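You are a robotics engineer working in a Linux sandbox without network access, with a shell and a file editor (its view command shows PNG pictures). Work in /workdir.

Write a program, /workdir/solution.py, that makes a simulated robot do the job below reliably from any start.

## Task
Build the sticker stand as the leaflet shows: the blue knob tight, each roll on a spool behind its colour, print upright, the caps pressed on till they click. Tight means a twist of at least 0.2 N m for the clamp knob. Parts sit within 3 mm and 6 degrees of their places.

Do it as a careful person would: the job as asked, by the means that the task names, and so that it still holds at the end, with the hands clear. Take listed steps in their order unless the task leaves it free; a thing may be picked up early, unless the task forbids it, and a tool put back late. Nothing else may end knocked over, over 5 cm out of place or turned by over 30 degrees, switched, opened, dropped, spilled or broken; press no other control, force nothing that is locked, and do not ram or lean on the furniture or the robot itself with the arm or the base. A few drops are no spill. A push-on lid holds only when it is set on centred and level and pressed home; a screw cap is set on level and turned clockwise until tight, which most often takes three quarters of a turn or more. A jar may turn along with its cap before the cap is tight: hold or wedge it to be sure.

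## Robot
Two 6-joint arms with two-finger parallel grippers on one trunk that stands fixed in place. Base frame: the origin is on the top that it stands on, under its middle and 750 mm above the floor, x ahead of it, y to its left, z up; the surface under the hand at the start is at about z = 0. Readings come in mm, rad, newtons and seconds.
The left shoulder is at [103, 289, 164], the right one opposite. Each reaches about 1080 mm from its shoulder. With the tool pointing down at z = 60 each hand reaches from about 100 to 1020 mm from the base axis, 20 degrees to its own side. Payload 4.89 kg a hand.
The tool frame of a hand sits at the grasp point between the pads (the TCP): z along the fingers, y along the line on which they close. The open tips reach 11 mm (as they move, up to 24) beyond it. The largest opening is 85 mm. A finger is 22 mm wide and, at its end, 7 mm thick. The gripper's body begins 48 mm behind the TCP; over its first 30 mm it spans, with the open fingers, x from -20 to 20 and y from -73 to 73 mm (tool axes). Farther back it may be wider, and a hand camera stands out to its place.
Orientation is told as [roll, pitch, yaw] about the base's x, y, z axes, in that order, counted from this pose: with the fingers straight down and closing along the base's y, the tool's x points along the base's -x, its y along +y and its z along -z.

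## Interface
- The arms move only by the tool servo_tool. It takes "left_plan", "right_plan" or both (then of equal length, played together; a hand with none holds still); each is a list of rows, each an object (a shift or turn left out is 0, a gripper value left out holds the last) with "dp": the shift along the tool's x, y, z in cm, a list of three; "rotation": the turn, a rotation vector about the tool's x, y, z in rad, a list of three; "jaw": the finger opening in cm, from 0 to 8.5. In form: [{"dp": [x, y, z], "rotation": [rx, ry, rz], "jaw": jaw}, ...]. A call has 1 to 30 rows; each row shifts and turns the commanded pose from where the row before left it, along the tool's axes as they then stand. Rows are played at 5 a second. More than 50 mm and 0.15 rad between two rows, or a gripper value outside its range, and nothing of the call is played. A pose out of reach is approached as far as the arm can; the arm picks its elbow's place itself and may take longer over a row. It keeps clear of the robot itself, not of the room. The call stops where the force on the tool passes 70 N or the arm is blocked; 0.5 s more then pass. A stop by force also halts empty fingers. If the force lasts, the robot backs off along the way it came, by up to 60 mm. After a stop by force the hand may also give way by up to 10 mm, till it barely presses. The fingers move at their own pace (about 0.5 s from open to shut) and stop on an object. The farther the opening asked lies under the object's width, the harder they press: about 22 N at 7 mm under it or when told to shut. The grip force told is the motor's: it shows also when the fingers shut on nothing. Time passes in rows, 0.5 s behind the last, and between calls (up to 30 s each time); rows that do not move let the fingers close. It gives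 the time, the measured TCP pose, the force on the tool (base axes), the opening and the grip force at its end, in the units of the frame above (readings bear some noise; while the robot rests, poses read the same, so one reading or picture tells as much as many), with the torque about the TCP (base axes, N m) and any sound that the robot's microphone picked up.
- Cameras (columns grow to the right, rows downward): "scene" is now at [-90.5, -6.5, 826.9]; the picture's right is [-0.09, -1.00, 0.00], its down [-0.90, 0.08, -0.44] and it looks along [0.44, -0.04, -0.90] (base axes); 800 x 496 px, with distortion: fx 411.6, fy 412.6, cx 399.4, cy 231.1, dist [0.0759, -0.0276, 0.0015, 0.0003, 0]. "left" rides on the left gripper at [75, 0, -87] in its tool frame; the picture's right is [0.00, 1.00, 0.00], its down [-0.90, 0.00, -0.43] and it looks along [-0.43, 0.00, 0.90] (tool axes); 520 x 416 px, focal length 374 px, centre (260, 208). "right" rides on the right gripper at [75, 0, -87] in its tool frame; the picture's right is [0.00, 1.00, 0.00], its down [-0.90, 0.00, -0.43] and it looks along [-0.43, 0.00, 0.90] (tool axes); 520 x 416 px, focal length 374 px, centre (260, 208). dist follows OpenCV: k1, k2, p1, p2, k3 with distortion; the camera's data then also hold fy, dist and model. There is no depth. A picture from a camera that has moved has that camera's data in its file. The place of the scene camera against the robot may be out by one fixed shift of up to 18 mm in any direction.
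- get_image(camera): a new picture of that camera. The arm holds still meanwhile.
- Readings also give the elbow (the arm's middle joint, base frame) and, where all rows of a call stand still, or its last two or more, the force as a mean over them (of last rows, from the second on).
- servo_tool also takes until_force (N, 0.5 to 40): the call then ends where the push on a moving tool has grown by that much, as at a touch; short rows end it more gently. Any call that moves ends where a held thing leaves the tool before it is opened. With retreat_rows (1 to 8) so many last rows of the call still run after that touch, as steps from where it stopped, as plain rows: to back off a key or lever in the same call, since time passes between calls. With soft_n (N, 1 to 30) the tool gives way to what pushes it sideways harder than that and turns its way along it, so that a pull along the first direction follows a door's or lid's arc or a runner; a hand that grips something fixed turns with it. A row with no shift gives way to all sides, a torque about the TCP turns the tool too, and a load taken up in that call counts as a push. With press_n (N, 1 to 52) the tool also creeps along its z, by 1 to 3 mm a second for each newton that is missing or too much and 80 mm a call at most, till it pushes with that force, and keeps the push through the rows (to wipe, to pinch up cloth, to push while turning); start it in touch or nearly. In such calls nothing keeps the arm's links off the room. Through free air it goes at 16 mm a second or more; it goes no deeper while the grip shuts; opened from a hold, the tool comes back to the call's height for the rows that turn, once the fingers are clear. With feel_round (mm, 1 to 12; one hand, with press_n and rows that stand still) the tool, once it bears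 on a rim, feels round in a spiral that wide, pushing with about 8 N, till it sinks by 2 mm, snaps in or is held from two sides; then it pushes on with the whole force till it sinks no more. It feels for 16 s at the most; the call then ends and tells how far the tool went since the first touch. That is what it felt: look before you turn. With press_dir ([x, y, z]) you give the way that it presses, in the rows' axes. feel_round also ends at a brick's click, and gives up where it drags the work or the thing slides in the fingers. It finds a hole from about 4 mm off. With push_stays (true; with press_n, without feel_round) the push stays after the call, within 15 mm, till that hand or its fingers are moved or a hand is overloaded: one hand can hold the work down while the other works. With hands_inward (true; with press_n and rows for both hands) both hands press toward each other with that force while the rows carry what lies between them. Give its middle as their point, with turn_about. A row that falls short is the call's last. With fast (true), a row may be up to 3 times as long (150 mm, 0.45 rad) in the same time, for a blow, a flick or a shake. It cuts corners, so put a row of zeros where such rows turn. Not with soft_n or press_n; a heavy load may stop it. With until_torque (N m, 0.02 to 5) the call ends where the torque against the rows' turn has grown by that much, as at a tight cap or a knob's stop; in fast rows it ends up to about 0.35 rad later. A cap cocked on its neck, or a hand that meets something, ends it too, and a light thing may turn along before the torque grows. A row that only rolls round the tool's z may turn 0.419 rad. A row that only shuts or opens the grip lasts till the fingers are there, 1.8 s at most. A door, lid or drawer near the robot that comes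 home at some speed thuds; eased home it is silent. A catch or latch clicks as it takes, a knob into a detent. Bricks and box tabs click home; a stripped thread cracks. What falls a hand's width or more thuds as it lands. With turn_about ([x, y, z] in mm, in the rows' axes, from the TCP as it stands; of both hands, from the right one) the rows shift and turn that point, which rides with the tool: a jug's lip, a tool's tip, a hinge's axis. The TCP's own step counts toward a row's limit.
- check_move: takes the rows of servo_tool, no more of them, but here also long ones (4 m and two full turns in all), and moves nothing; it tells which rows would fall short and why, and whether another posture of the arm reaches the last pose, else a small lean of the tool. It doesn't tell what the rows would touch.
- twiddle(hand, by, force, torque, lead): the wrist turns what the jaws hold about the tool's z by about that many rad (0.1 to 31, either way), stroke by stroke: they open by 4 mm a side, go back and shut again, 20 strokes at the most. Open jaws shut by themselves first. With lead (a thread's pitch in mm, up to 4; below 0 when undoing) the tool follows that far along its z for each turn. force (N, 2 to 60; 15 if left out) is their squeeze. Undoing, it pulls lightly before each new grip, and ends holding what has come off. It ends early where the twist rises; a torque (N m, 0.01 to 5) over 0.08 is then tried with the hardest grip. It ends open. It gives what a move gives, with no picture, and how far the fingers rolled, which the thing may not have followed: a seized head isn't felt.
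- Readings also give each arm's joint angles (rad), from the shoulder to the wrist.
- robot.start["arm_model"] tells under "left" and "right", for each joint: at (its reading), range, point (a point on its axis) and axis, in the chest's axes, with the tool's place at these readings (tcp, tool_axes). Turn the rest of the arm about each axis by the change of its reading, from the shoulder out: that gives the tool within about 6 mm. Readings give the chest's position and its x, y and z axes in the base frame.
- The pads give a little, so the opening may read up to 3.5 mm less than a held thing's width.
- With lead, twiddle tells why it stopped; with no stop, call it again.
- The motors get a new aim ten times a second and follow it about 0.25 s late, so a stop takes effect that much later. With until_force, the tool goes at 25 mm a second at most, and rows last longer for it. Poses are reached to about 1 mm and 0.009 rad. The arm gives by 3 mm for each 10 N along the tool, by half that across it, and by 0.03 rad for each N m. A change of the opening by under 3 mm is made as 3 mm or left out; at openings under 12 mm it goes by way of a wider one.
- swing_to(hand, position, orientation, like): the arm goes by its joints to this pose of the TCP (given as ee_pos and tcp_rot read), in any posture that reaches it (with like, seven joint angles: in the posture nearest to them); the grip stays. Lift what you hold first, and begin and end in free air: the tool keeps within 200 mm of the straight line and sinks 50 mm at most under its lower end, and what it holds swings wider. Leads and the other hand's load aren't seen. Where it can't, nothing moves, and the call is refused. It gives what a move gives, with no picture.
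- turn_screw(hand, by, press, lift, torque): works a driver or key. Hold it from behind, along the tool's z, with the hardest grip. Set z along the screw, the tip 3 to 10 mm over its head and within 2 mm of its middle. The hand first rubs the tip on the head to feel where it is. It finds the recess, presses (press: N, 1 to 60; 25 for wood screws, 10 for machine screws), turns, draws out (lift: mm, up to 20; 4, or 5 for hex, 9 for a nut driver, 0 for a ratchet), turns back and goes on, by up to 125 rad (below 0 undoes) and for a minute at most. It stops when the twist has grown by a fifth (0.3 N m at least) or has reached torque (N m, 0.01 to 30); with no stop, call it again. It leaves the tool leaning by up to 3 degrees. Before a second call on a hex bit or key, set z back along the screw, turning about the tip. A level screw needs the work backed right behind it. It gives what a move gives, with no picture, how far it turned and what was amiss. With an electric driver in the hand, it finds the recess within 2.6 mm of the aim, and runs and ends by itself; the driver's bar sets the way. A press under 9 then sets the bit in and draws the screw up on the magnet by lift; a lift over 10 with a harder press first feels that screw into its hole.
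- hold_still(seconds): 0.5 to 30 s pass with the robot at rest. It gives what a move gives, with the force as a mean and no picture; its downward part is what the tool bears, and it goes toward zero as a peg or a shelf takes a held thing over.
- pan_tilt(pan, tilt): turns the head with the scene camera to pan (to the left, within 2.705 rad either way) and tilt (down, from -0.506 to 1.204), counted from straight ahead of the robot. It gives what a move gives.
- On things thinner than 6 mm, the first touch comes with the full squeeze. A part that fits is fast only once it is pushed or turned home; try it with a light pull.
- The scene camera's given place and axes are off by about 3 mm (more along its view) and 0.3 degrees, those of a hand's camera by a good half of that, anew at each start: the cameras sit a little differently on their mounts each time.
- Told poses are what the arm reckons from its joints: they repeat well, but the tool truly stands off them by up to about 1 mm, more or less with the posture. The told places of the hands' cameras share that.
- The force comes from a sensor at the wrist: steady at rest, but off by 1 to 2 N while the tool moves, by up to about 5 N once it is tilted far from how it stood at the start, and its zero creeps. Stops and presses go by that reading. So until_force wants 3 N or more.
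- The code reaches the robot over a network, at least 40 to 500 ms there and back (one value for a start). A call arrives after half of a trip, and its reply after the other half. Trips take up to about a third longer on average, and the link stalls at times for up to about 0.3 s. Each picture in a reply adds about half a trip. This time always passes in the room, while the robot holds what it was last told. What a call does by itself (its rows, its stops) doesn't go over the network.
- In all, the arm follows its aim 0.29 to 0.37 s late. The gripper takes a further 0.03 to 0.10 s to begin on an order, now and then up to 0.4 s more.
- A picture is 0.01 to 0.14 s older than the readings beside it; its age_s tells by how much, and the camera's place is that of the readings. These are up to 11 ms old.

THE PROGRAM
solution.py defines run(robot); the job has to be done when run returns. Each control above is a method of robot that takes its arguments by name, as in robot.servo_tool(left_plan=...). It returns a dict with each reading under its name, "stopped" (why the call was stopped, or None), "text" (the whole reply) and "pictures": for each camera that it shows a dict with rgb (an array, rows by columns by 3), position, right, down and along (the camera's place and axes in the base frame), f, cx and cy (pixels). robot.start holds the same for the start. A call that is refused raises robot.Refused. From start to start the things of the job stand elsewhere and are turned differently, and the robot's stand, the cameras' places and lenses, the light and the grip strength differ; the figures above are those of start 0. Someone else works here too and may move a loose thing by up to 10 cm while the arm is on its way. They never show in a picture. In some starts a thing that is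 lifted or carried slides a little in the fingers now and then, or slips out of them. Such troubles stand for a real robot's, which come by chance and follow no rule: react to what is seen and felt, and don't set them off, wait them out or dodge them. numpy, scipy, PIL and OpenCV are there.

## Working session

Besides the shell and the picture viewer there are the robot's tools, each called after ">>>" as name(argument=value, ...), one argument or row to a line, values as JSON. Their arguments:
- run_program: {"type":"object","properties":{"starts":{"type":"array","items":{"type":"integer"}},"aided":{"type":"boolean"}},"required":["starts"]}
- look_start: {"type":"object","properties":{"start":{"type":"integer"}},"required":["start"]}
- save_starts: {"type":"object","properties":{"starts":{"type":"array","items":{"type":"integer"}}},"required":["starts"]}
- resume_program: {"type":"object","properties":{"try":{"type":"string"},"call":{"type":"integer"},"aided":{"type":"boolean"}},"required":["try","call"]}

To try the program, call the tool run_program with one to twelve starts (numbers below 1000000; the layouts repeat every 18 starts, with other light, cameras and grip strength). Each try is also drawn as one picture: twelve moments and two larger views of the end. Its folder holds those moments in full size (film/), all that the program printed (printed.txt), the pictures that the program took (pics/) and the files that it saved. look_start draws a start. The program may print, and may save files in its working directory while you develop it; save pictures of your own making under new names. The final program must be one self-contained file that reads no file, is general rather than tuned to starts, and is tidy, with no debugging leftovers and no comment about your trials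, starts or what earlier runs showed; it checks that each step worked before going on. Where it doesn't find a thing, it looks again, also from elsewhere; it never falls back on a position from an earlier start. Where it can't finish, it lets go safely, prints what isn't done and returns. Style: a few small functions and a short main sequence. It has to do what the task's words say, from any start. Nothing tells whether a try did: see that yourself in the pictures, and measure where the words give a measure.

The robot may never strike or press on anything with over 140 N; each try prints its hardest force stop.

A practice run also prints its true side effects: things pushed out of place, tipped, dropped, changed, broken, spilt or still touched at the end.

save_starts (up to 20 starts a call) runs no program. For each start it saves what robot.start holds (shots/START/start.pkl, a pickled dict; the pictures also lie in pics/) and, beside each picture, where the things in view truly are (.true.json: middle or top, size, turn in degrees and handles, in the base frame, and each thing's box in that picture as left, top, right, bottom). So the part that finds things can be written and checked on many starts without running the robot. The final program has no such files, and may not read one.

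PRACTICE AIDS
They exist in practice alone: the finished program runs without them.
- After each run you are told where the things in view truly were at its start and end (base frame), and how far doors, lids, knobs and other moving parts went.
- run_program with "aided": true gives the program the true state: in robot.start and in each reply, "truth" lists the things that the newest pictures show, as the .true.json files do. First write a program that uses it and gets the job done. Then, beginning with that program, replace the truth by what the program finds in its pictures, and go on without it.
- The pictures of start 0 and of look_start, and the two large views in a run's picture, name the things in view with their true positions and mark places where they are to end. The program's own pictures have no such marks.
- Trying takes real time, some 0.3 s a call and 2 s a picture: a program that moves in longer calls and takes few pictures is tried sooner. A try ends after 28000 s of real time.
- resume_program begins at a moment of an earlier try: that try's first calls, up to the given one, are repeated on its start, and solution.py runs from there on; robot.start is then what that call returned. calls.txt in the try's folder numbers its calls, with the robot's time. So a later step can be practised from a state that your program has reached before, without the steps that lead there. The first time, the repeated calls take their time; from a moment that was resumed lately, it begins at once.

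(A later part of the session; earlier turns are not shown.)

View /tmp/m1.png

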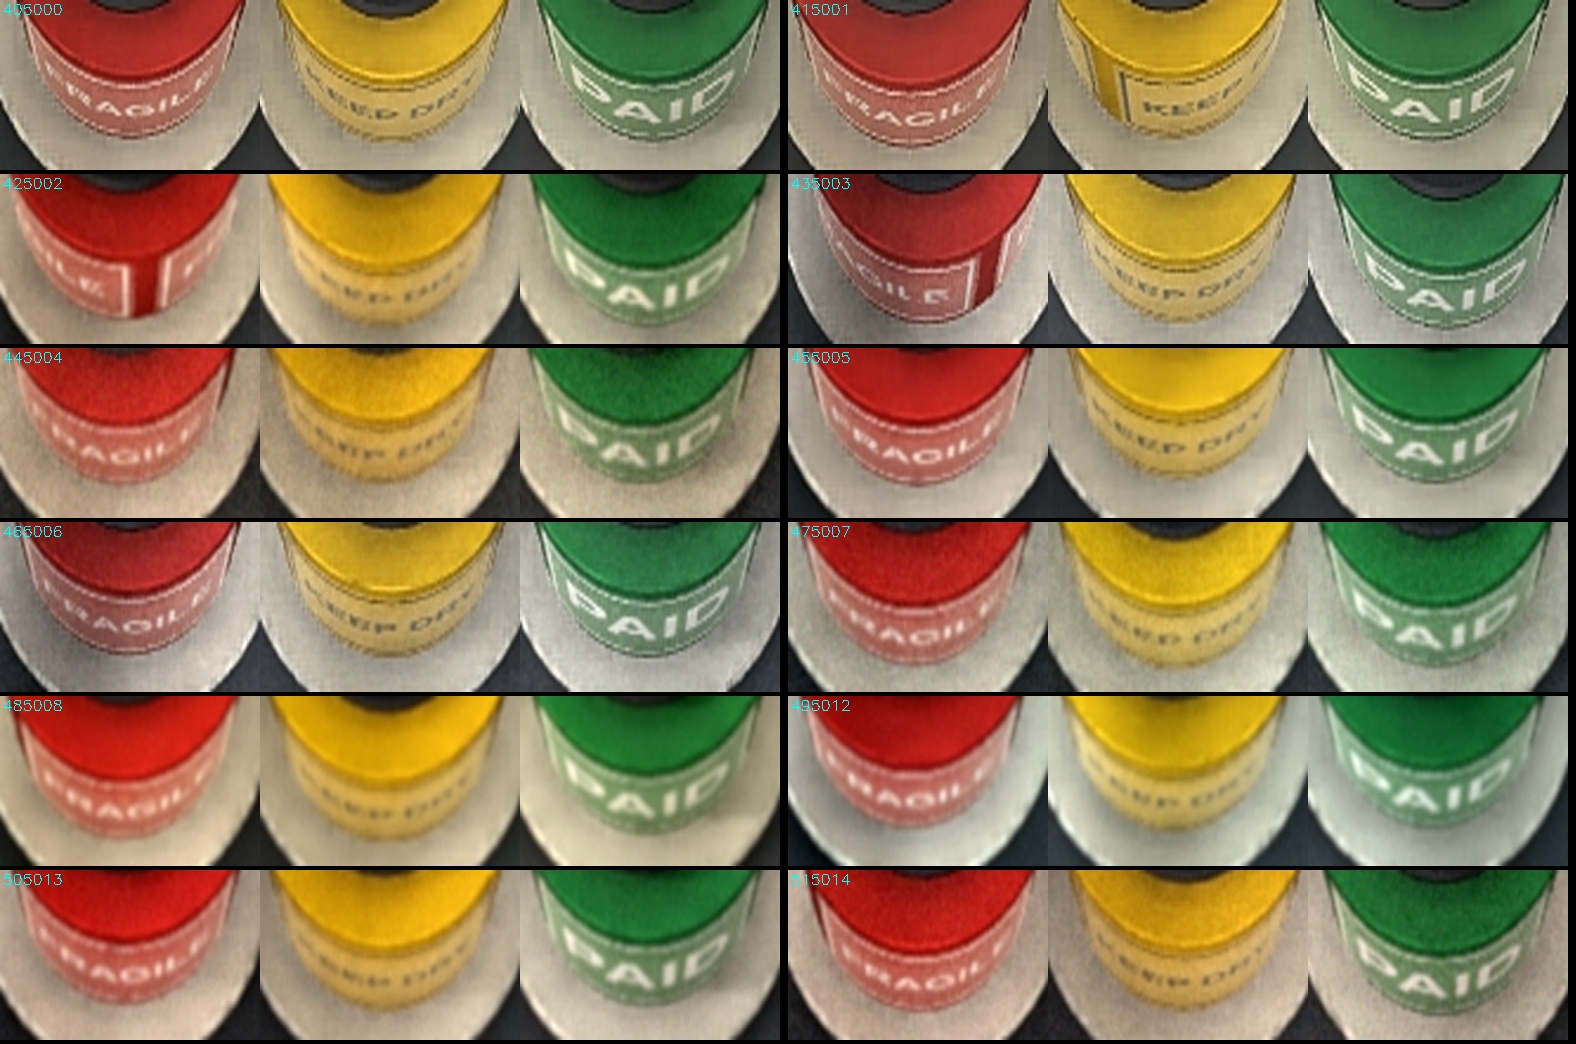

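View /tmp/m.png

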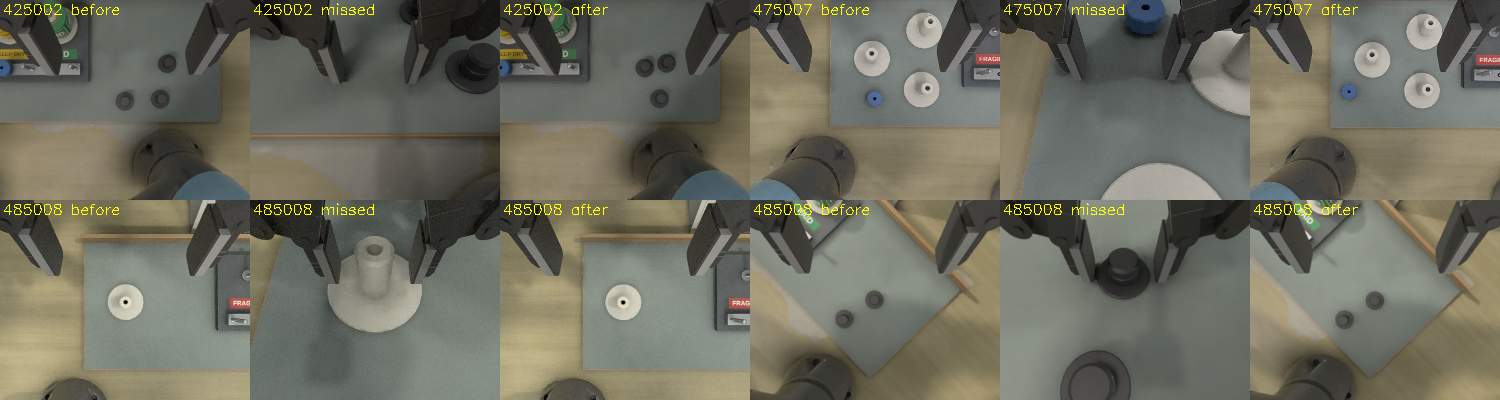

